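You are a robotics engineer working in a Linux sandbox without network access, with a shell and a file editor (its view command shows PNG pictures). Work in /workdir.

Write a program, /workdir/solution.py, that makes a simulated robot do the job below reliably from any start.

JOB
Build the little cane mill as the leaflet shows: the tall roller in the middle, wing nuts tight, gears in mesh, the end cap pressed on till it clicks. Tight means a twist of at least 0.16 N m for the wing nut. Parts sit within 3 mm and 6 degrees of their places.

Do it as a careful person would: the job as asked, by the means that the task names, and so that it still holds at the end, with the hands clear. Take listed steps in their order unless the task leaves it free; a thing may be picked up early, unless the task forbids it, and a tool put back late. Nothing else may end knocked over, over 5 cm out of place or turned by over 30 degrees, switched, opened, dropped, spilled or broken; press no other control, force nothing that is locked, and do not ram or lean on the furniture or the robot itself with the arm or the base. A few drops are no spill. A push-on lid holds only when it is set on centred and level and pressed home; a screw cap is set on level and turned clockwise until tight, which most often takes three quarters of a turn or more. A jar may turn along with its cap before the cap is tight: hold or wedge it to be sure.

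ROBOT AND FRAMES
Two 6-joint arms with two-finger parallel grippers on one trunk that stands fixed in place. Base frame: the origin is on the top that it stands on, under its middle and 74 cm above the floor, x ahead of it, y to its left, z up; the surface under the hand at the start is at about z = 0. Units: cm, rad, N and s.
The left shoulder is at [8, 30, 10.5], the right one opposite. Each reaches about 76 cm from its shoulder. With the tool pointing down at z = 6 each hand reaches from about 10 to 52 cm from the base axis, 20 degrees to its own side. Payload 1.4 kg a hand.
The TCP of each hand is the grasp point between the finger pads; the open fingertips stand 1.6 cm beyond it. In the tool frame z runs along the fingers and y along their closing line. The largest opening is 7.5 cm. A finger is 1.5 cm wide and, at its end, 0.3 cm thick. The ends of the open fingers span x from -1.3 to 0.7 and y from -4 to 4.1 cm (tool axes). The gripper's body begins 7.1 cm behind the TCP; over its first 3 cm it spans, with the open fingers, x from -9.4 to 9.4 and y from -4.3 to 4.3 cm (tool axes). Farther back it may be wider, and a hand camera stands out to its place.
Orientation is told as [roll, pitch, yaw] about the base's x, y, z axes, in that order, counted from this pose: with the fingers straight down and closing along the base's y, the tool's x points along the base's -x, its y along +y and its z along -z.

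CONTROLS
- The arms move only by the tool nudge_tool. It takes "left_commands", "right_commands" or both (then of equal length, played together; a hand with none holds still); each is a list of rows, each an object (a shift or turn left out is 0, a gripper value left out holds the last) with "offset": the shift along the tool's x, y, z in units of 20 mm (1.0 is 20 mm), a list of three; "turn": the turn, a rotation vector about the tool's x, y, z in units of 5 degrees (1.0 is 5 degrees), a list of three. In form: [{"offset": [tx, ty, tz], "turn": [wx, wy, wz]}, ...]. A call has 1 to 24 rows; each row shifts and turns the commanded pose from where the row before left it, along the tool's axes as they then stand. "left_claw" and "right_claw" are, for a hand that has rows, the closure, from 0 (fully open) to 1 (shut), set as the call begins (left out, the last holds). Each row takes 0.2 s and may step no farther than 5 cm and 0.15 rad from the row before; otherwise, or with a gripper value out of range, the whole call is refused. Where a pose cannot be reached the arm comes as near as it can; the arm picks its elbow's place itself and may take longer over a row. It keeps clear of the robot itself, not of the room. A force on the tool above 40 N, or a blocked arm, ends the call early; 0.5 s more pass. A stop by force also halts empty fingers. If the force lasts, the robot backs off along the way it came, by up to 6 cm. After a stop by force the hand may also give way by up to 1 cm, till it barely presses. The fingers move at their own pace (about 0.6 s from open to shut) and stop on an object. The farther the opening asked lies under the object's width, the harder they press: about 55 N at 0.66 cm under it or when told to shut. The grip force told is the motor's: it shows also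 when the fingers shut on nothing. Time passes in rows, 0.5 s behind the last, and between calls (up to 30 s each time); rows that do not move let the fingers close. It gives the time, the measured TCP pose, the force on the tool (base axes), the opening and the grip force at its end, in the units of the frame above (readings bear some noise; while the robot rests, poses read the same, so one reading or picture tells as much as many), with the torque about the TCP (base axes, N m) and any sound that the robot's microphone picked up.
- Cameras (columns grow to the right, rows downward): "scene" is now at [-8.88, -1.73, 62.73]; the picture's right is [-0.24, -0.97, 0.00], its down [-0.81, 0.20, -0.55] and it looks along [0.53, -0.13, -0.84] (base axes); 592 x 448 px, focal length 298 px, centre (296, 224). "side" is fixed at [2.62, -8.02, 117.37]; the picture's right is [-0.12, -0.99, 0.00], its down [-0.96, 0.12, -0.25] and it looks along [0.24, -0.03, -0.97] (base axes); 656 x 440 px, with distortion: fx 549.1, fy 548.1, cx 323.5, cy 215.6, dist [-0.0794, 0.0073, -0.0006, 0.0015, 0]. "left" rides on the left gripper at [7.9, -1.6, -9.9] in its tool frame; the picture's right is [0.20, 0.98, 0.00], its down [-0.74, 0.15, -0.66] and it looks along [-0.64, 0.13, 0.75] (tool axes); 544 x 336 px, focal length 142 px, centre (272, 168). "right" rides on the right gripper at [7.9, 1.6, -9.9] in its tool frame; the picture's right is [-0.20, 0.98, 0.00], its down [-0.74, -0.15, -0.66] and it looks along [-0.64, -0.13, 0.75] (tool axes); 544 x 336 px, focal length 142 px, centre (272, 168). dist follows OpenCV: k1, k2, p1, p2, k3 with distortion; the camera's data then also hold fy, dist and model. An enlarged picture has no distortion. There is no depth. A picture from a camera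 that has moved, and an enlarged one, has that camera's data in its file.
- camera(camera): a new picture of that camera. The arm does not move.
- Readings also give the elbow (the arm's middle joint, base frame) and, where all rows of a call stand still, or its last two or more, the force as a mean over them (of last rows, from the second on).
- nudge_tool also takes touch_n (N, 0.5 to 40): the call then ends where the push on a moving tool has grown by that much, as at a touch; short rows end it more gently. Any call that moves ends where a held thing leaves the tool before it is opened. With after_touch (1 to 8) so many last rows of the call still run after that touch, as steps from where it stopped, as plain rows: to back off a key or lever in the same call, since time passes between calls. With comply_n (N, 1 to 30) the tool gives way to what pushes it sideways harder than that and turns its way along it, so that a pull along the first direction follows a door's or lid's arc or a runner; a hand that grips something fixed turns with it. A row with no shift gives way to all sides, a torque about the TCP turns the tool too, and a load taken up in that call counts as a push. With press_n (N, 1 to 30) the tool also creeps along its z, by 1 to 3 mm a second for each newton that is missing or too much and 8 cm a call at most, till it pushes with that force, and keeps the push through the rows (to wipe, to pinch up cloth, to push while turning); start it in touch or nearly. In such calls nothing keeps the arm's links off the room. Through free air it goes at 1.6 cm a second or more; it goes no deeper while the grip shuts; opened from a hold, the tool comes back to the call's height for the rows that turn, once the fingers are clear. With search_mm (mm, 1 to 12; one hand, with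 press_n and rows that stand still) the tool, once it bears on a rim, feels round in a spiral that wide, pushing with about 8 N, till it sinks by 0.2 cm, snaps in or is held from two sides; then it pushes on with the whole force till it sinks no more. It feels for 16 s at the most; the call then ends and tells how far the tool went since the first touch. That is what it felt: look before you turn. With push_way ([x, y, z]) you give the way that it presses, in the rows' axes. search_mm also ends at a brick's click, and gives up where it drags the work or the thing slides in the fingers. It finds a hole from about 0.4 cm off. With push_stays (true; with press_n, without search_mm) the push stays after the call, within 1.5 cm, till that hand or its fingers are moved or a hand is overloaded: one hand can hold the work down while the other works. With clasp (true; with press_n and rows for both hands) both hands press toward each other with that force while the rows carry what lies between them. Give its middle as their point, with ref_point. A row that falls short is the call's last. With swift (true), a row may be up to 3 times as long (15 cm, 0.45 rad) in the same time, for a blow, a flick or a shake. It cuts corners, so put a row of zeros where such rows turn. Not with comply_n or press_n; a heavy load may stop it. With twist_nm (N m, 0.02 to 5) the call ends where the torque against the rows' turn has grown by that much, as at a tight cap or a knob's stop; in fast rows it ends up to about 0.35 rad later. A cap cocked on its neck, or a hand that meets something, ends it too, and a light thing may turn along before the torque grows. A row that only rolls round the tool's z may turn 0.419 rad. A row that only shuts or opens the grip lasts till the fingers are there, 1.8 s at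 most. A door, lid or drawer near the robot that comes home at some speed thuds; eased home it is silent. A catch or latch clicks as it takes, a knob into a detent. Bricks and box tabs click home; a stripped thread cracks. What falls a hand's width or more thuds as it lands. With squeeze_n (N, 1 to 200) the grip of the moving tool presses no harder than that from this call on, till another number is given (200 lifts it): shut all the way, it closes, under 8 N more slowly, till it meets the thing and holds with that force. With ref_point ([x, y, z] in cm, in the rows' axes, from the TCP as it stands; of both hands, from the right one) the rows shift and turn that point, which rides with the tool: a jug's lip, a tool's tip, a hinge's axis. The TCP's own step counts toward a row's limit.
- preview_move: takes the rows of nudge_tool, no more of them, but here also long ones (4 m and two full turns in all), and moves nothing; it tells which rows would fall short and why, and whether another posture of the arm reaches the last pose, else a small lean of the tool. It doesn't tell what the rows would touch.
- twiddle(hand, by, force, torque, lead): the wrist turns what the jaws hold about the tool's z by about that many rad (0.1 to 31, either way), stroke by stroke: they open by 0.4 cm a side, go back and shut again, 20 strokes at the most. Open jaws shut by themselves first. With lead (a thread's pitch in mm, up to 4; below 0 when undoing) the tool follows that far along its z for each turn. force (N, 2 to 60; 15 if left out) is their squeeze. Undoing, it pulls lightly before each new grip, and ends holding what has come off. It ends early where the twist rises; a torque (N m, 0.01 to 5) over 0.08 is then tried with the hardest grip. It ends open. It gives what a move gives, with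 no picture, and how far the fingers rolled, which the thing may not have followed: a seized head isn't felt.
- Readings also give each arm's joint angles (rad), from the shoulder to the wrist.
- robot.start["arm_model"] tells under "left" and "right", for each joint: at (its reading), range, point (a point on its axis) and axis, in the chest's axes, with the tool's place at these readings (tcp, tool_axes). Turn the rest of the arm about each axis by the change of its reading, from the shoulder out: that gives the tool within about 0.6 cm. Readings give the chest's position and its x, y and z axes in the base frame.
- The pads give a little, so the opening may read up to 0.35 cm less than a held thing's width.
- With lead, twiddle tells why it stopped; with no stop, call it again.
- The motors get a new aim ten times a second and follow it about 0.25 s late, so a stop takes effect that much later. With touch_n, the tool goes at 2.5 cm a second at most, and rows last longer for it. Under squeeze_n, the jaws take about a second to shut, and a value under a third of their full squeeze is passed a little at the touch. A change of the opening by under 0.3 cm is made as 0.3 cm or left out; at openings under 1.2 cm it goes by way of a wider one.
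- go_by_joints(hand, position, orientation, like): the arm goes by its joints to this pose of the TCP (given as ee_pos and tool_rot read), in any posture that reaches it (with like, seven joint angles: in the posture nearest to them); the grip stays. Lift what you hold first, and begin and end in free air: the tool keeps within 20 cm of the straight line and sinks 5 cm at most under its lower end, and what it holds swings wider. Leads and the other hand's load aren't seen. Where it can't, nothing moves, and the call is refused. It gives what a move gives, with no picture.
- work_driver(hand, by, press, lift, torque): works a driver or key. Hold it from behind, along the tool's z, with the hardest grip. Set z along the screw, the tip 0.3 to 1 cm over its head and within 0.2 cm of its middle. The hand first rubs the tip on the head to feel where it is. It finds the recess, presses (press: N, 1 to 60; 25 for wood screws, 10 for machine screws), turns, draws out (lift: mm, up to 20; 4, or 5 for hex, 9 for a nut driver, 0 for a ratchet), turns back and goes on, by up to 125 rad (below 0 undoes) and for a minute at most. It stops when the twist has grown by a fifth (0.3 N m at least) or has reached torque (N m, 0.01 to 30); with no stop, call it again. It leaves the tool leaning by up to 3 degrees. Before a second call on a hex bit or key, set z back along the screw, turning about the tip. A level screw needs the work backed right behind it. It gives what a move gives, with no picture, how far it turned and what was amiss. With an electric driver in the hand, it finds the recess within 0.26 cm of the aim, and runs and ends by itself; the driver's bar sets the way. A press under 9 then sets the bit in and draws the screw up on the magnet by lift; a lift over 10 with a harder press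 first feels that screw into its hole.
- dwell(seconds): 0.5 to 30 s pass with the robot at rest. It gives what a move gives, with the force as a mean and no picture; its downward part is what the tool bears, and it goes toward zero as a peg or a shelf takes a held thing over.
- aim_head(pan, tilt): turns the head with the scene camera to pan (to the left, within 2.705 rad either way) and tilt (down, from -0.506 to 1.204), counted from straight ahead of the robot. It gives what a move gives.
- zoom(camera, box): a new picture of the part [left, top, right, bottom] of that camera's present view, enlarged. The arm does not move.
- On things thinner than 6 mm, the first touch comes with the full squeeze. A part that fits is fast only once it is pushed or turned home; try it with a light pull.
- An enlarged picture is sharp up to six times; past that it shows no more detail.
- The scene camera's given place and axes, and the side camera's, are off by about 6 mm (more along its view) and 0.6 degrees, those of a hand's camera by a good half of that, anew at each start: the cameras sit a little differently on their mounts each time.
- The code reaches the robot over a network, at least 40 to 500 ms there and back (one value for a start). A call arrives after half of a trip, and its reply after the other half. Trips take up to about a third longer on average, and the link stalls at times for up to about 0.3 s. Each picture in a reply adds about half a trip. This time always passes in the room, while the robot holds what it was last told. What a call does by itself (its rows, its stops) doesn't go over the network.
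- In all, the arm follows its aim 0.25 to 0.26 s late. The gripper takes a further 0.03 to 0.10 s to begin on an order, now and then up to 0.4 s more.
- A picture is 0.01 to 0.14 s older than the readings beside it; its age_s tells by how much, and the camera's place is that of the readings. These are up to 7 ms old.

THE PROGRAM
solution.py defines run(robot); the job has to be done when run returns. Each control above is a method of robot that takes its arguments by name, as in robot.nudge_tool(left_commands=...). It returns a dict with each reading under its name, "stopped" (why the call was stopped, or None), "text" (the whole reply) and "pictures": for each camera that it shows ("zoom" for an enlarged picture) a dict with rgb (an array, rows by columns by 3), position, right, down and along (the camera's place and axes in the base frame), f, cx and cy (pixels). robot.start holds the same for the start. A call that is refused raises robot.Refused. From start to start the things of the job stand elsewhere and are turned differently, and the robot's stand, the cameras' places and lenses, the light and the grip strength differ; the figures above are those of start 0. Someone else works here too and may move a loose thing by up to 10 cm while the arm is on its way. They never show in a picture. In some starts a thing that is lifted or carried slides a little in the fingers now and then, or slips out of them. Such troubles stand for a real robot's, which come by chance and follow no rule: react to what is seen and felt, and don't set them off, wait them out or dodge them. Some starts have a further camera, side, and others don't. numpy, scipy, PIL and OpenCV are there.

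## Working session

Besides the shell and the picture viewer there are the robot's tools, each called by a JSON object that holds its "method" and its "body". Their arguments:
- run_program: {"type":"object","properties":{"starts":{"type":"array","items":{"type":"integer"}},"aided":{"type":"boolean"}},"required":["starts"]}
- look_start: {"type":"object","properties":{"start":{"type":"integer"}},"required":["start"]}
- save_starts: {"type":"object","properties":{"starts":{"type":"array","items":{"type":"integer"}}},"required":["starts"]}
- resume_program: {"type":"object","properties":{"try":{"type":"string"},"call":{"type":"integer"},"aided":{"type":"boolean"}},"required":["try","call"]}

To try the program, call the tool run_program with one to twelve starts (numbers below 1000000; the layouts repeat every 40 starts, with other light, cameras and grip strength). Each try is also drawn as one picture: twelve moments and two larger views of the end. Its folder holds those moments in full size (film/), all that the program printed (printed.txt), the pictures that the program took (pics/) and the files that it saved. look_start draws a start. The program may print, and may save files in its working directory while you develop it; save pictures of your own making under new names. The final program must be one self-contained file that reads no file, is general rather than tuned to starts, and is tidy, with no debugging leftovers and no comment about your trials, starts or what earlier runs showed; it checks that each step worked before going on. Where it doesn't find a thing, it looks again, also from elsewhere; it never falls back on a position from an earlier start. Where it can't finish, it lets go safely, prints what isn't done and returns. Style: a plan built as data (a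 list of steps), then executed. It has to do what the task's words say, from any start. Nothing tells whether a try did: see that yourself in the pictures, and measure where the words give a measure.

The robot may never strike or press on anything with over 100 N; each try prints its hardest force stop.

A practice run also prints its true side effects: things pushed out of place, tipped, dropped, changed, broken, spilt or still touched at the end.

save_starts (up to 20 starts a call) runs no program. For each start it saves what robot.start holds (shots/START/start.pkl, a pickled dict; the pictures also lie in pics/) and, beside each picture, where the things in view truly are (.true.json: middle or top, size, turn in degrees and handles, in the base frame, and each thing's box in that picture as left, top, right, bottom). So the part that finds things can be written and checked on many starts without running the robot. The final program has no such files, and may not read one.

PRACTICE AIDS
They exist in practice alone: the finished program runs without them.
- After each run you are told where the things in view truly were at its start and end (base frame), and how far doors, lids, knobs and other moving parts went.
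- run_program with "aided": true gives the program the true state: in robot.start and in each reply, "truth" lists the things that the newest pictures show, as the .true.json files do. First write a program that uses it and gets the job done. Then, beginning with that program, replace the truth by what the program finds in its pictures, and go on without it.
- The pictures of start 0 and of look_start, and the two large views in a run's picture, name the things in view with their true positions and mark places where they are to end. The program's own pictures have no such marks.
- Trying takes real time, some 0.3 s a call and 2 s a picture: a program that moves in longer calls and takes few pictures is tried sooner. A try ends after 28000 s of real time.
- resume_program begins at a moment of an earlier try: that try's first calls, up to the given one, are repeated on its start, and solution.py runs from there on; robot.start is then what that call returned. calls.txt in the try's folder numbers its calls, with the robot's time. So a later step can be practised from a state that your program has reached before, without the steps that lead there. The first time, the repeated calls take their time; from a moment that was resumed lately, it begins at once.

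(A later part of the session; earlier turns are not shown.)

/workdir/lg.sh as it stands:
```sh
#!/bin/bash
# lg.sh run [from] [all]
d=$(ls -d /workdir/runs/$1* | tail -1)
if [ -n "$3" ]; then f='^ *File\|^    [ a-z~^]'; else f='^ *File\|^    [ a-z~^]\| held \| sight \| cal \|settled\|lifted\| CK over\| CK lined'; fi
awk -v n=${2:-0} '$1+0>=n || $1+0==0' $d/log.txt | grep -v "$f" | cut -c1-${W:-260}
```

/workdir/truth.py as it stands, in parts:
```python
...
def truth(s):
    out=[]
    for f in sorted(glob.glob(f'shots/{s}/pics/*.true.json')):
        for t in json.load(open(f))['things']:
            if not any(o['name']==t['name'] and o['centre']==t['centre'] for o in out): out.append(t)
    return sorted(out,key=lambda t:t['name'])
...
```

```bash
cd /workdir && cat src/g_eyes.py
```

```text
# ---------------------------------------------------------------- telling the parts in pictures

HUES = {"red": (-16, 10), "bronze": (12, 41), "yellow": (43, 85)}


def ramp(x, zero, one):
    return np.clip((x - zero) / (one - zero), 0, 1)


def grey_of(rgb):
    """The colour that grey things have in a picture."""
    pixels = rgb[::3, ::3, :3].reshape(-1, 3).astype(np.float32)
    dull = pixels[np.ptp(pixels, axis=1) < 0.4 * pixels.max(1)]
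    return np.maximum(np.median(dull if len(dull) else pixels, 0), 20)


def colour_share(view, colour):
    """How much each pixel looks like that colour, from 0 to 1."""
    balanced = cv2.GaussianBlur(view.rgb.astype(np.float32), (0, 0), 0.8) / view.grey
    hue, vividness, light = cv2.split(cv2.cvtColor(balanced.astype(np.float32), cv2.COLOR_RGB2HSV))
    if colour == "black":
        return ramp(light, 0.8, 0.5) * ramp(vividness * light, 0.25, 0.15)
    hue, (low, high) = (hue + 60) % 360 - 60, HUES[colour]
    return ramp(vividness, 0.3, 0.5) * ramp(light, 0.08, 0.2) * ramp(hue, low - 4, low + 4) * ramp(hue, high + 4, high - 4)


def edge_field(view, blur, known):
    """At each pixel, twice the angle of the edge there, as a vector as long as the edge is clear."""
    image = view.level(max(0.7, 0.4 * blur))
    gx, gy = (cv2.Sobel(image, cv2.CV_32F, dx, 1 - dx, scale=max(1.0, 0.4 * blur) / 8) for dx in (1, 0))
    xx, yy, xy = (cv2.transform(product, np.ones((1, 3))) for product in (gx * gx, gy * gy, gx * gy))
    power = xx + yy + (0.9 + 0.014 * image[..., 0]) ** 2
    field = np.dstack([xx - yy, 2 * xy]) * (~silhouette(view, known + view.covers, 2) / power)[..., None]
    return cv2.GaussianBlur(field, (0, 0), blur)


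def silhouette(view, solids, grow=0):
    mask = np.zeros(view.rgb.shape[:2], np.uint8)
    for shape, T in solids:
        M = inv(view.C) @ T
        for hull in shape.hulls:
            seen = apply(M, hull)
            if seen[:, 2].max() > 1:
                corners = np.clip(view.pixels(seen), -9000, 9000).round().astype(np.int32)
                cv2.fillConvexPoly(mask, cv2.convexHull(corners), 1)
    return (cv2.dilate(mask, np.ones((2 * grow + 1,) * 2, np.uint8)) if grow else mask) > 0


def sample(image, uv):
    return cv2.remap(image.astype(np.float32, copy=False), uv.astype(np.float32), None, cv2.INTER_LINEAR)


def match(view, field, shape, T, offsets):
    """How well a shape's edges agree with an edge field at T moved by each offset, and their length."""
    sighting = Sighting(view, shape, [T], most=90, pitch=0.25 * view.scale(T[:3, 3]))
    _, uv, normals, _ = sighting.trace(False)
    if len(uv) < 8:
        return np.zeros(len(offsets)), 0.0
    middle = apply(T, shape.centre)
    uv, shifts = uv.astype(np.float32), (view.project(middle + offsets) - view.project(middle)).astype(np.float32)
    got = cv2.remap(field, shifts[:, :1] + uv[:, 0], shifts[:, 1:] + uv[:, 1], cv2.INTER_NEAREST)
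    twice = np.column_stack([normals[:, 0] ** 2 - normals[:, 1] ** 2, 2 * normals[:, 0] * normals[:, 1]])
    return got.reshape(len(offsets), -1) @ twice.ravel().astype(np.float32) / len(uv), sighting.length


def orientations(kind):
    """The ways in which a part may lie, in steps that shift its ends by a few mm."""
    step = min(0.5 / kind.shape.radius, 25 * DEG)

    def steps(span, size):
        return np.linspace(0, span, max(1, round(span / size)), endpoint=False)

    rolls = steps(2 * math.pi / kind.turns, min(step, 10 * DEG if kind is GEAR else 1)) if kind.turns < 24 else [0.0]
    return [rot(Z * azimuth) @ rot(Y * tilt * DEG) @ rot(Z * (roll - azimuth)) for tilt in kind.tilts
            for azimuth in steps(2 * math.pi * (tilt % 180 > 0), step / max(math.sin(tilt * DEG), 0.3))
            for roll in (rolls[:3] if kind is GEAR else rolls)]


def guesses(kind, views, point, reach, known, count=5):
    """The poses near a point at which a part's edges best agree with the views."""
    fields = [edge_field(view, 0.09 * view.scale(point), known) for view in views]
    line = np.arange(-reach, reach + 0.01, 0.1 + 0.03 * reach)
    grid = np.stack(np.meshgrid(line, line), -1).reshape(-1, 2)
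    grid = grid[np.linalg.norm(grid, axis=1) <= reach]
    grids = [grid @ view.C[:3, :2].T for view in views]
    found = []
    for R in orientations(kind):
        T = resting(kind, R, point)
        middle, merit = apply(T, kind.middle), 0.0
        A, b = np.diag([0.001, 0.001, 0.03]), np.zeros(3)
        sights = []
        for view, field, offsets in zip(views, fields, grids):
            agreement, length = match(view, field, kind.pattern, T, offsets)
            if agreement.max() > 0.12:
                best = offsets[agreement.argmax()]
                ray = unit(middle + best - view.C[:3, 3])
                across = np.eye(3) - np.outer(ray, ray)
                A, b = A + across, b + across @ best
                merit += (agreement.max() - 0.12) * length
                sights.append((across, best, length))
        shift = np.linalg.solve(A, b)
        merit -= sum(0.1 * length * min(np.linalg.norm(across @ (shift - best)) / 0.3, 2) ** 2
                     for across, best, length in sights)
        found.append((merit, shifted(T, shift)))
    kept = []
    for _, T in sorted(found, key=lambda pair: -pair[0]):
        if len(kept) < count and all(unlikeness(kind, T, other) > 0.4 for other in kept):
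            kept.append(T)
    return kept


def unlikeness(kind, A, B):
    """By how much (cm) two poses of a part differ in the room that they take."""
    return float(kind.shape.distance(apply(inv(A) @ B, kind.skin)).max())


def evidence(kind, fit, T, others):
    """How much of the pictures a fitted part explains."""
    total = sum((support - 0.22) * s.length for support, s in zip(fit.support, fit.sightings))
    if kind.colour in HUES or kind.colour == "black":
        for view in (s.view for s in fit.sightings):
            inside = silhouette(view, [(kind.shape, T)]) & ~silhouette(view, others + view.covers)
            total += 1.5 * (colour_share(view, kind.colour)[inside] - 0.4).sum() / view.scale(T[:3, 3]) ** 2
    return total


def fit_part(kind, views, T, covers, shift=0.25, turn=None, scales=(1.0, 0.3, 0.0)):
    turn = min(8.0, 20.0 / kind.shape.radius) if turn is None else turn
    unknown = Unknown(T, shift, turn, about=apply(T, kind.middle))
    cameras = {view: [Unknown(view.C, 0.2, 0.001)] for view in views if view.camera in ARM_BASE and len(views) > 1}
    sightings = [Sighting(view, kind.shape, [unknown], cameras.get(view), covers, 300) for view in views]
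    fit = Fit(sightings, sum(cameras.values(), [unknown]))
    return fit.run(scales), unknown.T


def identify(world, kinds, views, point, reach):
    """The part near a point that best explains the views, with the fit's score and the evidence for it."""
    covers, known, tried = world.covers(), world.solids(fixtures=False), []
    for kind in kinds:
        for T in guesses(kind, views, point, reach, known):
            fit, T = fit_part(kind, views, T, covers)
            skin = apply(T, kind.skin)
            amiss = max(-world.distance(skin, known).min(), world.distance(skin, world.solids()).min())
            tried.append((evidence(kind, fit, T, covers) - 15 * max(amiss - 0.4, 0), fit.score, Part(kind, T)))
    return max(tried, key=lambda entry: entry[0])


# ---------------------------------------------------------------- the cameras

AREA = (-28.0, 36.0, -56.0, 58.0)
SEARCHES = [[BRIDGE, CRANK], [BUSH, NUT], [CAP], [KING_ROLLER, SIDE_ROLLER], [GEAR], [SPACER]]


class Eyes:
    def __init__(self, link, world):
        self.link, self.world, self.lenses = link, world, link.robot.start["pictures"]
        self.fixes = {camera: np.eye(4) for camera in self.lenses if camera not in world.arms}
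        self.greys = {}

    def place(self, camera):
        if camera in self.fixes:
            return self.fixes[camera] @ camera_pose(self.lenses[camera])
        return self.world.arms[camera].camera_at(self.world.arms[camera].q)

    def shoot(self, camera, point, height):
        """An enlarged picture that spans about so many cm from top to bottom round a point."""
        lens, C = self.lenses[camera], self.place(camera)
        size, seen = np.array(lens["rgb"].shape[1::-1]), apply(inv(C), point)
        depth = max(seen[2], 1.0)
        flat = seen[:2] / depth
        k1, k2 = lens["dist"][:2] if lens.get("dist") is not None else (0.0, 0.0)
        middle = lens["f"] * flat * (1 + k1 * (flat @ flat) + k2 * (flat @ flat) ** 2) + (lens["cx"], lens["cy"])
        half = size / 2 * np.clip(height * lens["f"] / depth / size[1], 1 / 6, 0.98)
        middle = np.clip(middle, half, size - half)
        picture = self.link.call("zoom", camera=camera, box=[*(middle - half), *(middle + half)])["pictures"]["zoom"]
        if camera not in self.greys or height > 30:
            self.greys[camera] = grey_of(picture["rgb"])
        covers = [cover for arm in self.world.arms.values() for cover in arm.covers(camera != arm.side)]
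        return View(picture, C, camera, covers, self.greys[camera])

    def shoot_fixed(self, point, height):
        return [self.shoot(camera, point, height) for camera in self.fixes]

    def find_mill(self):
        """Set the world frame on the mill's foot, and put the fixed cameras right by it."""
        view = self.shoot("scene", np.array([33.0, -10.0, 2.0]), 90.0)
        xy = np.stack(np.meshgrid(np.arange(10, 62, 0.25), np.arange(-55, 45, 0.25), indexing="ij"), -1)
        red = sample(colour_share(view, "red"), view.project(np.dstack([xy, 0 * xy[..., 0] + 2.7]))) > 0.5
        red = cv2.morphologyEx(ndimage.binary_fill_holes(red).astype(np.uint8), cv2.MORPH_OPEN, np.ones((26, 26), np.uint8))
        labels, count = ndimage.label(red)
        if not count:
            raise Trouble("the mill's foot is not in sight")
        patch = xy[labels == 1 + np.bincount(labels[red > 0] - 1).argmax()]
        long_way = np.linalg.eigh(np.cov(patch.T))[1][:, 1]
        guess = pose([*patch.mean(0), -TABLE], rot(Z * wrap(heading(long_way) - math.pi / 2, math.pi)))
        for camera in list(self.fixes):
            tiles = [self.shoot(camera, apply(guess, (4, y, 2)), 47.0) for y in (36, -35, 0)]
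            mill, (score, _) = max(((T, (fit.score, fit)) for T, fit in (self._fit_mill(tiles, guess, k) for k in (1, 1.7))),
                                   key=lambda entry: entry[1][0])
            self.fixes[camera] = inv(mill)
            if score < 0.28:
                del self.fixes[camera]
        if not self.fixes:
            raise Trouble("the mill's foot can't be made out")
        mills = [inv(fix) for fix in self.fixes.values()]
        mill = pose(np.mean([T[:3, 3] for T in mills], 0), rot(Z * np.mean([heading(T[:3, 0]) for T in mills])))
        mill[2, 3] = -TABLE
        self.world.set_stand(inv(mill))

    @staticmethod
    def _fit_mill(tiles, guess, spread):
        mill = Unknown(guess, 1.0 * spread, [0.8, 0.8, 1.5 * spread])
        sightings = [Sighting(view, shape, [mill], most=400) for view in tiles for shape in (FOOT_SHAPE, BOARD_SHAPE)]
        fit = Fit(sightings, [mill]).run((1.0, 0.5, 0.2, 0.05, 0.0))
        return mill.T, fit

    def check_mill(self, spread=0.3):
        """See whether the foot has shifted on the board."""
        world = self.world
        mill = Unknown(world.mill, [spread, spread, 0.01], [0.01, 0.01, 4 * spread])
        covers = world.solids(fixtures=False)
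        fit = Fit([Sighting(view, FOOT_SHAPE, [mill], covers=covers) for view in self.shoot_fixed(world.mill[:3, 3] + 3 * Z, 26.0)],
                  [mill]).run((1.0, 0.5, 0.2, 0.0, 0.0))
        far, turn = gap(mill.T, world.mill)
        say("mill %.2f" % fit.score, fit.counts, mill.T[:3, 3], "%.2f" % (heading(mill.T[:3, 0]) / DEG))  # DEV
        if fit.score > 0.3 and sum(fit.counts) > 150 and far + 10 * turn > 0.2:
            world.move_mill(mill.T)

    def find_turn(self, part, shape, period):
        """See how a seated part is turned, by a shape on it that repeats after so many degrees."""
        views, covers = self.shoot_fixed(apply(part.seat, shape.centre), 8.0), self.world.covers([part])
        tried = []
        for turn in range(-period // 2, period // 2, period // 6):
            place = Unknown(part.seat @ spin(turn * DEG), [0.1, 0.1, 0.04], [0.01, 0.01, period / 15])
            cameras = [Unknown(view.C, 0.05, 0.001) for view in views]
            fit = Fit([Sighting(view, shape, [place], [camera], covers, pitch=1.0) for view, camera in zip(views, cameras)],
                      [place] + cameras).run((1.0, 0.3, 0.0, 0.0))
            tried.append((fit.score, rotvec(inv(part.seat) @ place.T)[2], fit))
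        score, turn, fit = max(tried, key=lambda entry: entry[0])
        part.T = part.seat = part.seat @ spin(turn)
        say("turn", part.kind.name, ["%.0f:%.2f" % (t[1] / DEG, t[0]) for t in tried], "-> %.1f" % (wrap(heading(part.T[:3, 0]), 60 * DEG) / DEG), fit.counts)  # DEV
        show("turn", fit)  # DEV
        return heading((inv(self.world.mill) @ part.T)[:3, 0])

    def check_parts(self):
        """Look again at the loose parts, and forget those that aren't where they were."""
        for part in self.world.loose():
            views = self.shoot_fixed(part.middle, 2 * part.kind.shape.radius + 6)
            fit, T = fit_part(part.kind, views, part.T, self.world.covers([part]), 0.15, 2.0)
            say("   still", part.kind.name, "%.2f" % fit.score, fit.counts, apply(T, part.kind.middle) - part.middle)  # DEV
            if sum(fit.counts) > 60 and fit.score < 0.3:
                self.world.lose(part)

    def tiles(self):
        return [view for x in (-10.0, 14.0) for y in (37, -35, 1) for view in self.shoot_fixed(np.array([x, y, 2.0]), 48.0)]

    def find_bystanders(self, tiles):
        """The leaflet and the cloth, which the arms keep clear of."""
        views = self.shoot_fixed(np.array([28.0, 0.0, 10.0]), 50.0)
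        fits = []
        for x in (21.0, 24.0):
            stand = Unknown(pose((x, 0, TABLE)), [2.0, 3.0, 0.05], [0.1, 0.1, 4.0])
            fit = Fit([Sighting(view, LEAFLET_SHAPE, [stand]) for view in views], [stand]).run((1.0, 0.5, 0.2, 0.05, 0.0))
            fits.append((fit.score, stand.T))
        score, T = max(fits, key=lambda pair: pair[0])
        self.world.bystanders.append((LEAFLET_SHAPE, T))
        xy = area_grid(0.5, 10.0)
        yellow = self._cue(tiles, lambda view: colour_share(view, "yellow"), xy, 2.5, [])
        labels, count = ndimage.label(ndimage.binary_opening(yellow > 0.4, iterations=3))
        for patch in (xy[labels == label] for label in range(1, count + 1)):
            if len(patch) > 150:
                centre = cv2.minEnclosingCircle(patch.astype(np.float32))[0]
                self.world.bystanders.append((heap_shape(0.5 + 0.5 * math.sqrt(len(patch) / math.pi)), pose((*centre, TABLE))))
        return score

    def _cue(self, views, paint, xy, height, known):
        """What the views' paint shows at that height over each place, leaving out what is known."""
        pts = np.dstack([xy, ground(xy) + height])
        total, weight = 0.0, 1e-6
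        for view in views:
            uv = view.project(pts)
            seen = view.inside(uv) & (sample(silhouette(view, view.covers, 12), uv) < 0.5)
            total = total + seen * sample(paint(view) * ~silhouette(view, known, 2), uv)
            weight = weight + seen
        return total / weight

    def _template_cue(self, views, kind, xy):
        """For each place, how well the best of a few poses of a part agrees with the views, and its height."""
        known = self.world.solids(fixtures=False) + [(FOOT_SHAPE, self.world.mill), (RIM_SHAPE, np.eye(4))]
        fields = [edge_field(view, 0.16 * view.scale(np.zeros(3)), known)
                  * ~silhouette(view, view.covers, 25)[..., None] for view in views]
        best, heights = np.zeros(xy.shape[:2]), np.zeros(xy.shape[:2])
        turns = [np.eye(3)] + [rot(Z * azimuth * DEG) @ rot(Y * 90 * DEG) for azimuth in range(0, 180, 20)]
        for i, j in itertools.product(range(0, xy.shape[0], 40), range(0, xy.shape[1], 40)):
            patch, cells = xy[i:i + 40, j:j + 40], np.s_[i:i + 40, j:j + 40]
            centre = np.array([*patch.mean((0, 1)), 0.0])
            offsets = np.dstack([patch, ground(patch)]).reshape(-1, 3) - centre
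            pairs = nearest_views(views, fields, centre)
            for R in turns if pairs else ():
                height = -((kind.skin - kind.middle) @ R[2]).min()
                T = pose(centre + Z * height - R @ kind.middle, R)
                each = np.array([match(view, field, kind.pattern, T, offsets)[0] for view, field in pairs])
                got = (each.mean(0) + each.max(0)).reshape(patch.shape[:2]) / 2
                heights[cells] = np.where(got > best[cells], height, heights[cells])
                best[cells] = np.maximum(got, best[cells])
        return best, heights

    def candidates(self, views, kind):
        """Points where the views seem to show such a part that isn't known yet, the likeliest first."""
        xy, height = area_grid(0.3), 1.2
        if kind.colour in ("steel", "grey"):
            cue, height = self._template_cue(views, kind, xy)
            least = 0.15
        else:
            in_tray = kind.colour != "red" and any(part.kind.colour == kind.colour for part in self.world.lost)
            known = [solid for solid in self.world.solids() if not in_tray or solid[0] is not FOOT_SHAPE] + [(RIM_SHAPE, np.eye(4))]
            blur, least = {"red": (4.0, 0.04), "black": (1.3, 0.4)}.get(kind.colour, (0.7, 0.06))
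            cue = self._cue(views, lambda view: colour_share(view, kind.colour), xy, height, known)
            cue = ndimage.gaussian_filter(cue, blur / 0.3)
        peaks = (cue == ndimage.maximum_filter(cue, 11)) & (cue > least)
        pts = np.dstack([xy, ground(xy) + height])[peaks][np.argsort(-cue[peaks])]
        return pts[self.world.distance(pts, self.world.solids()) > 0.4]

    def name_part(self, kinds, close_up, point):
        """Look for a missing part at a point. If one is clearly there, it is known from now on; if a hint of one, it is a lead."""
        size = max(kind.shape.radius for kind in kinds)
        worth, score, part = identify(self.world, self.world.missing(kinds), close_up(point, 2 * size + 6), point, 1.2 + 0.25 * size)
        say("  ", point, part.kind.name, "score %.2f worth %.1f" % (score, worth), part.middle, "%.0f" % (part.tilt / DEG))  # DEV
        if score > 0.36 and worth > 9:
            self.world.parts.append(part)
            return True
        if score > 0.26 and worth > 4:
            self.world.leads.append((worth, part))
        return False

    def sort_rollers(self):
        """Of the loose rollers, the one that shows the most of a long shaft is the tall one."""
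        world, readings = self.world, []
        rollers = world.loose(KING_ROLLER) + world.loose(SIDE_ROLLER)
        for roller in rollers if world.loose(KING_ROLLER) and len(rollers) == 3 else ():
            views, covers = self.shoot_fixed(apply(roller.T, 7 * Z), 24.0), world.covers([roller])
            ends = [roller.T, roller.T @ pose(10.5 * Z, rot(X * math.pi))][:1 + (roller.tilt > 45 * DEG)]
            best = {}
            for kind in (KING_ROLLER, SIDE_ROLLER):
                fits = [fit_part(kind, views, T, covers, 0.15, 2.0) for T in ends]
                best[kind] = max(((evidence(kind, fit, T, covers), T) for fit, T in fits), key=lambda pair: pair[0])
            readings.append((best[KING_ROLLER][0] - best[SIDE_ROLLER][0], roller, best))
        for rank, (_, roller, best) in enumerate(sorted(readings, key=lambda reading: -reading[0])):
            say("sort", roller.kind.name, roller.middle, ["%.1f" % v[0] for v in best.values()])  # DEV
            roller.kind = SIDE_ROLLER if rank else KING_ROLLER
            roller.T = best[roller.kind][1]

    def survey(self, views, close_up):
        """Find the parts that aren't known yet; close_up(point, height) gives views of a point."""
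        for kinds in SEARCHES:
            checked, points = [], None
            while self.world.missing(kinds) and len(checked) < 9:
                if points is None:
                    points = list(self.candidates(views, kinds[-1]))
                points = [p for p in points if all(np.linalg.norm(p - q) > 1.5 for q in checked)]
                if not points:
                    break
                checked.append(points[0])
                if self.name_part(kinds, close_up, points[0]):
                    points = None


def area_grid(pitch, margin=0.0):
    x0, x1, y0, y1 = AREA
    return np.stack(np.meshgrid(np.arange(x0, x1 + margin, pitch), np.arange(y0, y1, pitch), indexing="ij"), -1)


def nearest_views(views, fields, point):
    """For each camera, the view that has the point nearest to its middle, with its field."""
    best = {}
    for view, field in zip(views, fields):
        off = np.abs(view.project(np.array(point)) / view.size - 0.5).max()
        if off < best.get(view.camera, (0.55,))[0]:
            best[view.camera] = (off, view, field)
    return [entry[1:] for entry in best.values()]
```

```bash
cd /workdir && cat src/c_fit.py; W=220 ./lg.sh 041_start82 | head -60
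```

```text
# ---------------------------------------------------------------- fitting shapes to pictures


class View:
    """A picture with the pose C of its camera, and what may hide things in it: (shape, pose) pairs."""

    def __init__(self, picture, C, camera="", covers=(), grey=None):
        self.rgb = np.ascontiguousarray(picture["rgb"][..., :3])
        self.f, self.centre = picture["f"], np.array([picture["cx"], picture["cy"]]) - 0.5
        self.C, self.camera, self.covers = C, camera, list(covers)
        self.size = np.array(self.rgb.shape[1::-1])
        self.grey, self._levels = grey, {}

    def level(self, blur):
        """Brightness and two colour differences, smoothed."""
        if blur not in self._levels:
            mix = np.array([[0.33, 0.4, 0.27], [0.6, -0.6, 0.0], [0.25, 0.35, -0.6]], np.float32)
            self._levels[blur] = cv2.GaussianBlur(self.rgb.astype(np.float32) @ mix.T, (0, 0), blur)
        return self._levels[blur]

    def pixels(self, seen):
        """Pixels of points given in the camera's frame."""
        return self.f * seen[..., :2] / np.maximum(seen[..., 2:], 0.5) + self.centre

    def project(self, pts):
        return self.pixels(apply(inv(self.C), pts))

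    def scale(self, point):
        """Pixels to the cm at a point."""
        return self.f / max(apply(inv(self.C), point)[2], 1.0)

    def rays(self, uv):
        flat = (np.asarray(uv, float) - self.centre) / self.f
        return np.concatenate([flat, np.ones(flat.shape[:-1] + (1,))], -1) @ self.C[:3, :3].T

    def on_plane(self, uv, z):
        way = self.rays(uv)
        return self.C[:3, 3] + way * ((z - self.C[2, 3]) / way[..., 2])[..., None]

    def inside(self, uv, margin=3):
        return ((uv > margin) & (uv < self.size - 1 - margin)).all(-1)


def camera_pose(picture):
    R = np.column_stack([picture["right"], picture["down"], picture["along"]])
    left, _, right = np.linalg.svd(R)
    return pose(picture["position"], left @ right)


def covered(pts, eye, covers, grow=0.05):
    """Which world points the (shape, pose) pairs hide from the eye."""
    hidden = np.zeros(len(pts), bool)
    if not len(pts):
        return hidden
    way = eye - pts
    square = (way * way).sum(1)
    for shape, T in covers:
        off = apply(T, shape.centre) - pts
        t = np.clip((off * way).sum(1) / square, 0, 1)
        near = ~hidden & (np.linalg.norm(off - t[:, None] * way, axis=1) < shape.radius + 0.3)
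        if near.any():
            lift = pts[near] + way[near] * (0.25 / np.sqrt(square[near]))[:, None]
            hidden[near] = shape.crossed(apply(inv(T), lift), way[near] @ T[:3, :3], grow)
    return hidden


class Unknown:
    """A pose to be found: a first guess, and how far it may shift (cm) and turn (degrees)."""

    def __init__(self, T, shift, turn, axes=None, about=None):
        self.guess, self.T, self.x = T, T, np.zeros(6)
        axes = np.eye(3) if axes is None else axes
        self.about = T[:3, 3] if about is None else np.asarray(about, float)
        self.spread = np.zeros((6, 6))
        self.spread[:3, :3] = axes * shift
        self.spread[3:, 3:] = axes * np.multiply(turn, DEG)

    def at(self, x):
        d = self.spread @ x
        return shifted(turned(self.guess, d[3:], self.about), d[:3])


class Sighting:
    """A shape in a view. Its pose and the camera's are chains of fixed and unknown poses."""

    def __init__(self, view, shape, links, camera=None, covers=(), most=450, weight=1.0, pitch=2.5):
        self.view, self.shape, self.links = view, shape, links
        self.camera = camera or [view.C]
        self.covers, self.most, self.weight, self.pitch, self.length = list(covers), most, weight, pitch, 0.0

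    @staticmethod
    def _product(links):
        T = np.eye(4)
        for link in links:
            T = T @ (link.T if isinstance(link, Unknown) else link)
        return T

    def relative(self):
        return inv(self._product(self.camera)) @ self._product(self.links)

    def trace(self, hide=True):
        """The visible edge points in the camera's frame, their pixels, normals and paints."""
        view, C, T = self.view, self._product(self.camera), self._product(self.links)
        M = inv(C) @ T
        eye = inv(M)[:3, 3]
        spacing = self.shape.step * view.f / max(np.linalg.norm(eye - self.shape.centre), 5)
        thin = max(1, int(self.pitch / spacing))
        pts, dirs, paints = self.shape.edges_from(eye, thin)
        seen, dirs = apply(M, pts), dirs @ M[:3, :3].T
        uv = view.pixels(seen)
        along = dirs[:, :2] - seen[:, :2] * dirs[:, 2:] / np.maximum(seen[:, 2:], 0.5)
        length = np.linalg.norm(along, axis=1)
        keep = np.flatnonzero((seen[:, 2] > 2) & view.inside(uv) & (length > 0.2))
        if hide:
            keep = keep[~covered(apply(T, pts[keep]), C[:3, 3], self.covers)]
            keep = keep[~covered(apply(view.C, seen[keep]), view.C[:3, 3], view.covers, 0.15)]
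        self.length = length[keep].clip(0, 1).sum() * thin * self.shape.step
        if len(keep) > self.most:
            keep = keep[np.linspace(0, len(keep) - 1, self.most).astype(int)]
        along = along[keep] / length[keep, None]
        return seen[keep], uv[keep], np.column_stack([-along[:, 1], along[:, 0]]), paints[keep]


PROFILE = 14


def edge_profiles(view, uv, normals, paints, pitch):
    """How strong an edge of the right direction is at each step along the normals, from 0 to 1."""
    image = view.level(0.7 if pitch < 1.3 else 1.2 if pitch < 2.6 else 2.4)
    steps = np.arange(-PROFILE - 1, PROFILE + 2) * pitch
    along = np.column_stack([normals[:, 1], -normals[:, 0]]) * max(1.6, pitch)
    at = uv[:, None, None] + along[:, None, None] * np.array([-1, 0, 1])[:, None, None]
    at = (at + normals[:, None, None] * steps[:, None]).reshape(len(uv), -1, 2).astype(np.float32)
    strip = cv2.remap(image, at, None, cv2.INTER_LINEAR, borderMode=cv2.BORDER_REPLICATE)
    strip = strip.reshape(len(uv), 3, -1, 3)
    light = strip[:, 1, 1:-1, 0]
    strip = strip * CHANNEL_WEIGHTS[paints][:, None, None]
    across = np.linalg.norm((strip[:, :, 2:] - strip[:, :, :-2]).mean(1), axis=-1) / (2 * min(pitch, 1.5))
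    askew = np.linalg.norm(strip[:, 2, 1:-1] - strip[:, 0, 1:-1], axis=-1) / (2 * max(1.6, pitch))
    clutter = ndimage.uniform_filter1d(askew, 7, axis=1)
    clean = np.maximum(across - 0.7 * askew, 0)
    return across, clean / (clean + 1.5 + 0.02 * light + 1.5 * clutter)


def edge_peaks(across, strength):
    """Sub-step places of the edges along each profile, and their strengths (0 where there is none)."""
    low, mid, high = across[:, :-2], across[:, 1:-1], across[:, 2:]
    peak = (mid >= low) & (mid > high)
    bend = np.where(peak, low - 2 * mid + high, -1) - 1e-6
    places = np.arange(-PROFILE + 1, PROFILE) + np.where(peak, 0.5 * (low - high) / bend, 0)
    nearby = ndimage.maximum_filter1d(mid, 9, axis=1) + 1e-6
    return places, np.where(peak, strength[:, 1:-1] ** 2 * np.sqrt(mid / nearby), 0)


class Fit:
    """Moves the unknown poses till the shapes' edges lie on those of the pictures."""

    def __init__(self, sightings, unknowns):
        self.sightings, self.unknowns = sightings, unknowns
        self.x = np.concatenate([unknown.x for unknown in unknowns])
        self.cov = np.eye(len(self.x))
        self.rng = np.random.default_rng(0)
        self.support, self.counts = [0.0] * len(sightings), [0] * len(sightings)

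    def _set(self, x):
        for i, unknown in enumerate(self.unknowns):
            unknown.x = x[6 * i:6 * i + 6]
            unknown.T = unknown.at(unknown.x)

    def _twists(self):
        """For each sighting, how its shape moves in the camera's frame with each parameter."""
        now = [inv(s.relative()) for s in self.sightings]
        twists = np.zeros((len(now), 6, len(self.x)))
        for k in range(len(self.x)):
            self._set(self.x + 1e-4 * (np.arange(len(self.x)) == k))
            for i, s in enumerate(self.sightings):
                D = s.relative() @ now[i]
                twists[i, :, k] = D[0, 3], D[1, 3], D[2, 3], D[2, 1], D[0, 2], D[1, 0]
        self._set(self.x)
        return twists * 1e4

    def _measure(self, spread):
        """Edge profiles of all sightings, wide enough for that covariance, and their Jacobians."""
        rows = []
        for i, (s, twist) in enumerate(zip(self.sightings, self._twists())):
            seen, uv, normals, paints = s.trace()
            self.counts[i] = len(uv)
            if not len(uv):
                continue
            push = np.column_stack([normals, -(normals * seen[:, :2]).sum(1) / seen[:, 2]]) * s.view.f / seen[:, 2:]
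            J = np.hstack([push, cross(seen, push)]) @ twist
            reach = 2.5 * np.sqrt(((J @ spread) * J).sum(1).mean())
            pitch = float(np.clip(reach / PROFILE, 0.8, 8))
            places, power = edge_peaks(*edge_profiles(s.view, uv, normals, paints, pitch))
            rows.append((J / pitch, places, power, np.full(len(uv), s.weight), np.full(len(uv), i)))
        return [np.concatenate(column) for column in zip(*rows)] if rows else None

    def _search(self, J, places, power, weight, spread):
        """The best step among random ones, drawn ever closer round the best so far."""
        few = slice(None, None, max(1, len(J) // 500))
        field = np.pad(ndimage.gaussian_filter1d(power[few], 0.9, axis=1) * 2.25, ((0, 0), (1, 1)))
        field = (np.minimum(field, 0.6) * weight[few, None]).astype(np.float32)
        Jf, base = J[few].astype(np.float32), np.arange(len(field))[:, None] * field.shape[1]
        root = np.linalg.cholesky(spread + 1e-9 * np.eye(len(spread)))

        def merit(steps):
            index = np.clip(Jf @ steps.T.astype(np.float32) + PROFILE + 0.5, 0, field.shape[1] - 1).astype(np.int32)
            return field.ravel()[base + index].sum(0) - 0.002 * len(field) * ((self.x + steps) ** 2).sum(1)

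        pool = np.vstack([0 * self.x, self.rng.standard_normal((1500, len(self.x))) @ root.T])
        for scale, kept in ((0.5, 40), (0.3, 20), (0.2, 12), (0.1, 6)):
            best = pool[np.argsort(-merit(pool))[:kept]]
            noise = self.rng.standard_normal((kept * (700 // kept), len(self.x))) @ root.T
            pool = np.vstack([best, np.repeat(best, 700 // kept, 0) + scale * noise])
        return pool[np.argmax(merit(pool))]

    def _settle(self, J, places, power, weight, step, widths):
        for width in widths:
            pull = power * np.exp(-0.5 * ((places - (J @ step)[:, None]) / width) ** 2)
            target = places[np.arange(len(J)), pull.argmax(1)]
            w = weight * pull.max(1) / (pull.max(1) + 0.15) / (2.5 * width) ** 2
            H = J.T @ (J * w[:, None]) + np.eye(len(step))
            step = np.linalg.solve(H, J.T @ (w * target) - self.x)
        self.cov = np.linalg.inv(H)
        return step

    def run(self, scales=(1.0, 0.35, 0.0)):
        """One round for each scale of the search (in units of the first guess's spread; 0: none)."""
        for scale in scales:
            spread = scale ** 2 * np.eye(len(self.x))
            measured = self._measure(spread)
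            if measured is None:
                break
            J, places, power, weight, owner = measured
            step = self._search(J, places, power, weight, spread) if scale else 0 * self.x
            step = self._settle(J, places, power, weight, step, (1.6, 1.2, 1.2, 0.9, 0.9, 0.9))
            self.x = self.x + step
            self._set(self.x)
            hits = (np.sqrt(power) * np.exp(-0.5 * ((places - (J @ step)[:, None]) / 1.2) ** 2)).max(1)
            self.support = [hits[owner == i].mean() if n else 0.0 for i, n in enumerate(self.counts)]
        return self

    def hunt(self, scales, tries, enough=1.0):
        """Run from ever new starts, round the first guess and round the best fit so far, and keep the best."""
        first, best = self.x, (-np.inf,)
        for attempt in range(tries):
            jump = self.rng.standard_normal(len(first)) * scales[0]
            self.x = first + 0.8 * jump * bool(attempt) if attempt % 2 == 0 else best[1] + 0.4 * jump
            self._set(self.x)
            self.run(scales)
            merit = self.score - 0.002 * (self.x ** 2).sum()
            if merit > best[0]:
                best = (merit, self.x, self.cov, self.support, list(self.counts))
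            if best[0] > enough:
                break
        _, self.x, self.cov, self.support, self.counts = best
        self._set(self.x)
        return self

    def score_of(self, sightings):
        """The share of their edges that the pictures bear out."""
        counts = [count * (s in sightings) for s, count in zip(self.sightings, self.counts)]
        return float(np.dot(self.support, counts) / max(sum(counts), 1))

    @property
    def score(self):
        return self.score_of(self.sightings)

    def doubt(self, unknown):
        """The covariance of an unknown's shift and turn."""
        i = 6 * self.unknowns.index(unknown)
        return unknown.spread @ self.cov[i:i + 6, i:i + 6] @ unknown.spread.T
  27   45    [14.9  0.4  1.2] bridge score 0.81 worth 136.8 [14.98 -0.    1.33] 0
  29   50    [  5.6 -24.2   1.2] crank score 0.56 worth 26.8 [  5.87 -22.45   3.49] 1
  31   60    [-9.7 17.5  1.2] bush score 0.64 worth 19.7 [-9.58 17.4   1.05] 1
  33   76    [ 3.2 19.3  1.2] bush score 0.63 worth 19.4 [ 3.49 19.19  1.15] 0
  35   94    [22.7 29.8  0. ] wing nut score 0.15 worth -3.7 [21.35 28.97  1.  ] 52
  37  113    [-10.9 -32.    1.2] wing nut score 0.45 worth 9.5 [-11.17 -31.91   0.93] 1
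  39  131    [-11.8   4.3   1.2] wing nut score 0.56 worth 16.0 [-11.87   4.19   0.92] 0
  41  137    [ -7.  -38.    1.2] end cap score 0.54 worth 10.5 [ -7.09 -38.26   0.73] 1
  43  158    [27.2  37.    1.14] side roller score 0.36 worth 11.8 [26.99 36.97  1.19] 90
  45  178    [14.  19.9  5.9] king roller score 0.46 worth 20.3 [13.93 19.98  7.75] 1
  47  195    [14.  28.9  5.9] side roller score 0.47 worth 18.7 [13.95 28.98  6.11] 1
  49  202    [  9.2 -46.7   0. ] gear score 0.55 worth 48.7 [  9.49 -47.16   0.03] 0
  51  209    [ 13.4 -37.7   1.2] gear score 0.59 worth 18.9 [ 13.99 -37.99   1.24] 0
  53  214    [-25.6  28.    0. ] gear score 0.11 worth 20.5 [-27.53  26.73   0.49] 144
  55  218    [ 14.  -25.1   1.2] gear score 0.54 worth 15.8 [ 14.79 -25.6    1.25] 1
  57  226    [-5.5  28.    3.75] spacer score 0.58 worth 15.1 [-5.52 27.98  3.74] 0
  59  235    [-5.5  19.9   3.75] spacer score 0.58 worth 15.0 [-5.5  19.99  3.72] 0
  59  235 CK surveyed
  76  268 errors [-1.7   0.98 -0.3   0.53 -1.01 -0.01 -0.02 -0.15 -0.07 -1.57  0.31 -1.5  -0.31  0.64 -0.04  0.42 -0.28 -0.42  1.   -0.08 -0.31]
  96  311 errors [ 0.58  0.33 -0.43 -0.24 -0.77 -0.21 -0.53 -0.14  0.32  0.31 -0.98  0.11 -0.26  0.63 -0.83  0.25  0.07  0.18  1.    0.19 -0.12]
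 112  329    [22.4 29.8  0. ] bush score 0.27 worth 1.5 [23.57 30.54  0.39] 91
 128  346    [22.4 29.8  0. ] bush score 0.26 worth 1.4 [23.57 30.56  0.38] 91
 135  356    [11.  -5.9  1.2] bush score 0.09 worth -8.6 [12.09 -6.95  1.32] 74
 138  359    [11.   2.8  1.2] bush score 0.15 worth -4.4 [8.86 3.03 1.21] 89
 141  363    [11.  -1.1  1.2] bush score 0.08 worth -9.2 [12.2  -0.42  1.3 ] 67
 152  382    [-12.4  14.2   1.2] bush score 0.08 worth -17.5 [-13.69  14.92   1.5 ] 88
 158  389    [23.9 31.   0. ] bush score 0.26 worth 3.1 [23.56 30.6  -0.11] 89
 165  399    [-14.5   7.3   0. ] bush score 0.09 worth -22.8 [-15.01   5.98   0.35] 83
 181  426    [22.1 30.4  0. ] bush score 0.44 worth 18.1 [21.75 30.26  0.08] 72
 181  426 CK step put in the middle bush
 183  428 mill 0.67 [450, 450] [ 0.02 -0.    0.  ] 0.01
 183  429 route put in the middle bush right 2.3 [-9.58 17.4   1.05] tilt 1 w 2.8 lean 10 [0.   0.28 3.22]
 196  447 at grip None [ 0.11 -0.04  0.13] open 4.61/4.60 [0.0, -0.6, 0.7]
 197  450 gripped 2.62 of 2.80 52.7 [1.5, 1.1, 2.4]
 206  469   off [-0.02 -0.18  1.25] [-0.66  0.42 -0.  ]
 211  475   off [0.   0.05 0.27] [0.36 0.14 0.  ]
 212  479    down 0 [-0.02  0.04  1.15] [ 0.01  0.19 -0.06] [1.0, 0.2, 0.8] 
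 213  484    down 0 [ 0.   -0.02  0.05] [ 0.09  0.11 -0.12] [1.0, 1.3, 0.4] 
 214  487    down 3 [-0.04 -0.01 -0.08] [ 0.25  0.27 -0.13] [-4.0, -3.0, 2.0] 
 216  494 opened [ 0.01 -0.   -0.03] [-0.01 -0.06 -0.05]
 220  498 seen bush [0.66 0.67] [0.66 0.59 0.  ] [296, 172, 0] place [ 0.06 -0.   -0.07] [-0.82  0.18  0.  ] tool [ 0.06 -0.07 -0.03] 0.4
 221  499 TRUE [([54.3, 23.3, 1.2], 48.0, 73), ([36.0, 12.2, 2.4], 55.0, 0), ([32.6, -7.0, 3.5], 59.0, 0)]
 221  499 CK step put in the right bush
 223  500 mill 0.66 [450, 418] [0.03 0.   0.  ] 0.01
 223  501 route put in the right bush right 2.7 [ 3.49 19.19  1.15] tilt 0 w 2.8 lean 20 [0.   0.5  3.15]
 234  512 at grip None [-0.15  0.06 -0.13] open 4.61/4.60 [-3.9, -4.9, -1.5]
 235  514 gripped 2.62 of 2.80 52.7 [-2.1, -3.6, -0.1]
 244  527   off [-0.36 -0.06  1.13] [-0.08  0.62 -0.  ]
 249  532   off [-0.03 -0.03  0.25] [0.06 0.05 0.  ]
 250  534    down 0 [-0.04 -0.08  0.94] [ 0.04 -0.07 -0.11] [1.8, 1.1, 0.9] 
 251  539    down 0 [-0.06 -0.03 -0.08] [ 0.12 -0.38  0.02] [-0.8, -1.1, -1.9] 
 252  543    down 3 [-0.03 -0.13 -0.13] [ 0.16 -0.1  -0.12] [-1.1, -0.6, 5.1] 
 254  548 opened [0.18 0.07 0.13] [-0.11 -0.08  0.16]
 258  551 seen bush [0.61 0.55] [0.61 0.64 0.  ] [286, 263, 0] place [-0.06  0.01 -0.04] [-0.68  0.41 -0.  ] tool [-0.09  0.1   0.08] 0.3
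 259  552 TRUE [([54.3, 23.3, 1.2], 47.0, 73), ([32.4, -12.0, 3.5], 86.0, 0), ([32.6, -7.0, 3.5], 59.0, 0)]
 259  552 CK step put in the left bush
 261  554 mill 0.63 [450, 450] [ 0.01 -0.   -0.  ] 0.01
 261  554 TROUBLE no bush is within reach 
 261  554 CK step put in the left bush
 266  562 mill 0.61 [450, 450] [ 0.02 -0.   -0.  ] 0.02
```

```bash
cd /workdir && cat tmp/pl2.py tmp/off.py; ls tmp/worlds; cat truth.py; ls runs/041_start82/ck | head -20; ls runs/041_start82 runs/041_start82/film
```

```text
__name__='x'; exec(open('tmp/pl.py').read())
def why(w,p,spot,side):
    g=grips_of(p.kind); arm=w.arms[side]; places=spot.poses(); tools=(places[:,None]@g.poses).reshape(-1,4,4); n=len(g.costs)
    th=np.tile(np.degrees(np.arctan2(-g.poses[:,2,0],-g.poses[:,2,2])).round(),len(places)); W=np.tile(g.widths,len(places))
    al=np.flatnonzero((tools[:,2,2]<.2)&(abs(tools[:,2,1])<.6))
    def show(tag): print('   ',side,tag,len(al),{float(x):(th[al][W[al]==x].min(),th[al][W[al]==x].max(),int(abs(th[al][W[al]==x]).min())) for x in np.unique(W[al])}.__repr__().replace('np.float64',''))
    S=[pose(Z*h)@tools for h in spot.heights]+[pose(Z*spot.heights[0])@tools@pose(-Z*APPROACH)]
    for k,T in enumerate(S): al=al[arm.joints(T[al])[1]>.07]
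    show('ik')
    for tag,sol in [('ground',[])]+[('fix%d'%i,[f]) for i,f in enumerate(w.fixtures)]+[('parts',w.solids([p],False)),('self',None)]:
        n0=len(al)
        for T in S:
            gp=np.zeros(len(al))
            for x in np.unique(W[al]):
                m=W[al]==x; gp[m]=w.clearance(T[al[m]],hand_balls(side,room_to_open(x)),sol) if sol is not None else w.arm_clearance(arm,arm.joints(T[al[m]])[0],room_to_open(x),[p])
            al=al[gp>.1]
        if len(al)<n0: show(tag)
def seat_before(w,name):
    for s in PLAN:
        if s.name==name: return s
        if w.loose(s.kind): p=w.loose(s.kind)[0]; p.T=p.seat=pose(s.seat)
if len(sys.argv)>1:
  for st,name in zip(sys.argv[1::2],sys.argv[2::2]):
    w=world_of(int(st)); s=seat_before(w,name)
    for p in w.loose(s.kind):
        p.T=levelled(p.kind,p.T); print(st,name,p.middle,'axis',p.T[:3,2])
        for side in w.arms: why(w,p,Spot(p.T,p.kind.turns,(0,3)),side)
    print(' goal')
    for side in w.arms: why(w,p,goal_of(s),side)
# load the dev build offline and restore a checkpoint without a robot
import sys,os,pickle
sys.path.insert(0,'/workdir')
import glob
exec(compile(''.join(open(f).read() for f in sorted(glob.glob('/workdir/src/*.py')))+open('/workdir/harness.py').read(),'sol','exec'))
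say=lambda *a: print(*a)
def peek(path):
    _D['robot']=None
    b, tag, args, parts = _U(open(path,'rb')).load()
    return b,args
106.pkl
110.pkl
117.pkl
44.pkl
45.pkl
46.pkl
51.pkl
53.pkl
56.pkl
58.pkl
65.pkl
74.pkl
78.pkl
80.pkl
81.pkl
82.pkl
83.pkl
89.pkl
import json,glob,pickle
def truth(s):
    out=[]
    for f in sorted(glob.glob(f'shots/{s}/pics/*.true.json')):
        for t in json.load(open(f))['things']:
            if not any(o['name']==t['name'] and o['centre']==t['centre'] for o in out): out.append(t)
    return sorted(out,key=lambda t:t['name'])
def start(s): return pickle.load(open(f'shots/{s}/start.pkl','rb'))
0059.pkl
0181.pkl
0202.pkl
0211.pkl
0221.pkl
0240.pkl
0249.pkl
0259.pkl
0261.pkl
0296.pkl
0328.pkl
0360.pkl
runs/041_start82:
calls.txt
ck
dbg
film
film.png
log.txt
moves.txt
pics
printed.txt
solution.py

runs/041_start82/film:
00_0s.png
01_23s.png
02_48s.png
03_76s.png
04_102s.png
05_132s.png
06_170s.png
07_211s.png
08_268s.png
09_337s.png
10_382s.png
11_454s.png
```

```bash
cd /workdir && python3 -c "
from truth import *
for t in truth(4): print({k:v for k,v in t.items() if k!='box'})
"; cat tmp/pl.py | head -40
```

```text
{'name': 'bridge plate', 'centre': [47.5, -2.0, 2.5], 'size': [25.0, 4.6, 1.0], 'yaw': -90.0, 'tilt': 0, 'foot_top_z': [2.0, 3.0]}
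{'name': 'bronze bush', 'centre': [50.1, 46.8, 1.2], 'size': [2.8, 2.8, 2.3], 'yaw': 46.0, 'tilt': 180, 'foot_top_z': [0.0, 2.3]}
{'name': 'bronze bush', 'centre': [21.0, 17.7, 2.4], 'size': [2.8, 2.8, 2.3], 'yaw': -139.0, 'tilt': 0, 'foot_top_z': [1.2, 3.5]}
{'name': 'bronze bush', 'centre': [18.7, -7.5, 1.2], 'size': [2.8, 2.8, 2.3], 'yaw': 38.0, 'tilt': 71, 'foot_top_z': [-0.8, 3.2]}
{'name': 'end cap', 'centre': [30.4, -48.6, 0.8], 'size': [2.2, 2.2, 1.5], 'yaw': 138.0, 'tilt': 0, 'foot_top_z': [0.0, 1.5]}
{'name': 'iron gear', 'centre': [41.8, -19.6, 2.4], 'size': [5.7, 5.7, 2.4], 'yaw': 87.0, 'tilt': 0, 'foot_top_z': [1.2, 3.6]}
{'name': 'iron gear', 'centre': [47.2, -49.3, 1.2], 'size': [5.7, 5.7, 2.4], 'yaw': -151.0, 'tilt': 0, 'foot_top_z': [0.0, 2.4]}
{'name': 'iron gear', 'centre': [38.2, -48.5, 1.8], 'size': [5.7, 5.7, 2.4], 'yaw': -158.0, 'tilt': 14, 'foot_top_z': [-0.2, 3.9]}
{'name': 'king roller', 'centre': [63.5, 23.4, 2.3], 'size': [4.7, 4.7, 15.1], 'yaw': 91.0, 'tilt': 90, 'foot_top_z': [-0.3, 4.9]}
{'name': 'mill crank', 'centre': [41.2, -33.3, 4.7], 'size': [15.6, 2.5, 7.0], 'yaw': 158.0, 'tilt': 0, 'foot_top_z': [1.2, 8.2]}
{'name': 'side roller', 'centre': [32.5, 51.4, 2.3], 'size': [4.7, 4.7, 11.8], 'yaw': -179.0, 'tilt': 90, 'foot_top_z': [-1.0, 5.6]}
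{'name': 'side roller', 'centre': [46.5, 27.0, 7.2], 'size': [4.7, 4.7, 11.8], 'yaw': -90.0, 'tilt': 0, 'foot_top_z': [1.3, 13.1]}
{'name': 'spacer tube', 'centre': [27.0, 26.0, 5.0], 'size': [1.8, 1.7, 7.5], 'yaw': -90.0, 'tilt': 0, 'foot_top_z': [1.2, 8.7]}
{'name': 'spacer tube', 'centre': [27.0, 18.0, 5.0], 'size': [1.8, 1.7, 7.5], 'yaw': -90.0, 'tilt': 0, 'foot_top_z': [1.2, 8.7]}
{'name': 'wing nut', 'centre': [17.0, 3.8, 1.1], 'size': [4.2, 1.8, 2.1], 'yaw': 88.0, 'tilt': 0, 'foot_top_z': [0.0, 2.1]}
{'name': 'wing nut', 'centre': [28.4, -33.9, 2.3], 'size': [4.2, 1.8, 2.1], 'yaw': 101.0, 'tilt': 0, 'foot_top_z': [1.2, 3.3]}
exec(open('fake.py').read())
KN={k.name:k for k in KINDS}
def world_of(st):
    r=Fake(44); link=Link(r); w=World(); w.arms={s:Arm(link,s) for s in('left','right')}; d=pickle.load(open('tmp/world%d.pkl'%st,'rb'))
    w.set_stand(d['stand']); w.parts=[Part(KN[n],T) for n,T in d['parts']]; w.fixtures+=[(LEAFLET_SHAPE,d['leaflet'])]+[(heap_shape(r),T) for r,T in d['heap']]
    return w
def lean(T): return '%.0f%s'%(angle_between(T[:3,2],-Z)/DEG,'b' if T[2,0]<0 else 't')
if __name__=='__main__':
  for st in map(int,sys.argv[1:]):
    w=world_of(st); out=[]; t00=time.time()
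    for step in PLAN:
        if not w.loose(step.kind): continue
        goal=goals_of(step); o=step.name+':'
        for k in range(5):
            t0=time.time(); r=min((Route(w,p,goal) for p in w.loose(step.kind)),key=lambda r:r.cost); p=r.part
            if r.cost==np.inf: o+=' FAIL %s t%.0f'%(p.middle.round(0),p.tilt/DEG); break
            spot,T=r.next_spot(r.grip); o+=' %s%.1f t%.0f w%.1f %s>%s'%(r.arm.side[0],r.cost,p.tilt/DEG,r.width,lean(r.start@r.grip),lean(T@r.grip))
            if spot in goal: o+=" sw%.0f"%(spot.way[-1][1]/DEG) if p.kind is BRIDGE else ""; break
            p.T=spot.rest.T; o+=' H' if spot.socket else ''
        p.T=p.seat=goal[0].T
        if k or r.cost>3: out.append(o)
    print(st,inv(w.stand[0][1])[:2,3].round(0),'%.0fs'%(time.time()-t00)); print('  '+'\n  '.join(out),flush=True)
```

```bash
cd /workdir && python3 - <<'E'
import cv2,glob,numpy as np
ims=[]
for s in (4,6,18,13,2,11):
    f=glob.glob(f'shots/{s}/pics/*side.png') or glob.glob(f'shots/{s}/pics/*scene.png')
    im=cv2.imread(f[0]); h,w=im.shape[:2]
    im=cv2.resize(im,(656,440))[60:360,80:580]
    im=cv2.resize(im,None,fx=1.3,fy=1.3,interpolation=cv2.INTER_CUBIC); cv2.putText(im,str(s),(5,25),0,0.9,(0,255,255),2); ims.append(im)
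cv2.imwrite('tmp/m.png',np.vstack([np.hstack(ims[i:i+2]) for i in (0,2,4)]))
E
```

```text
(no output)
```

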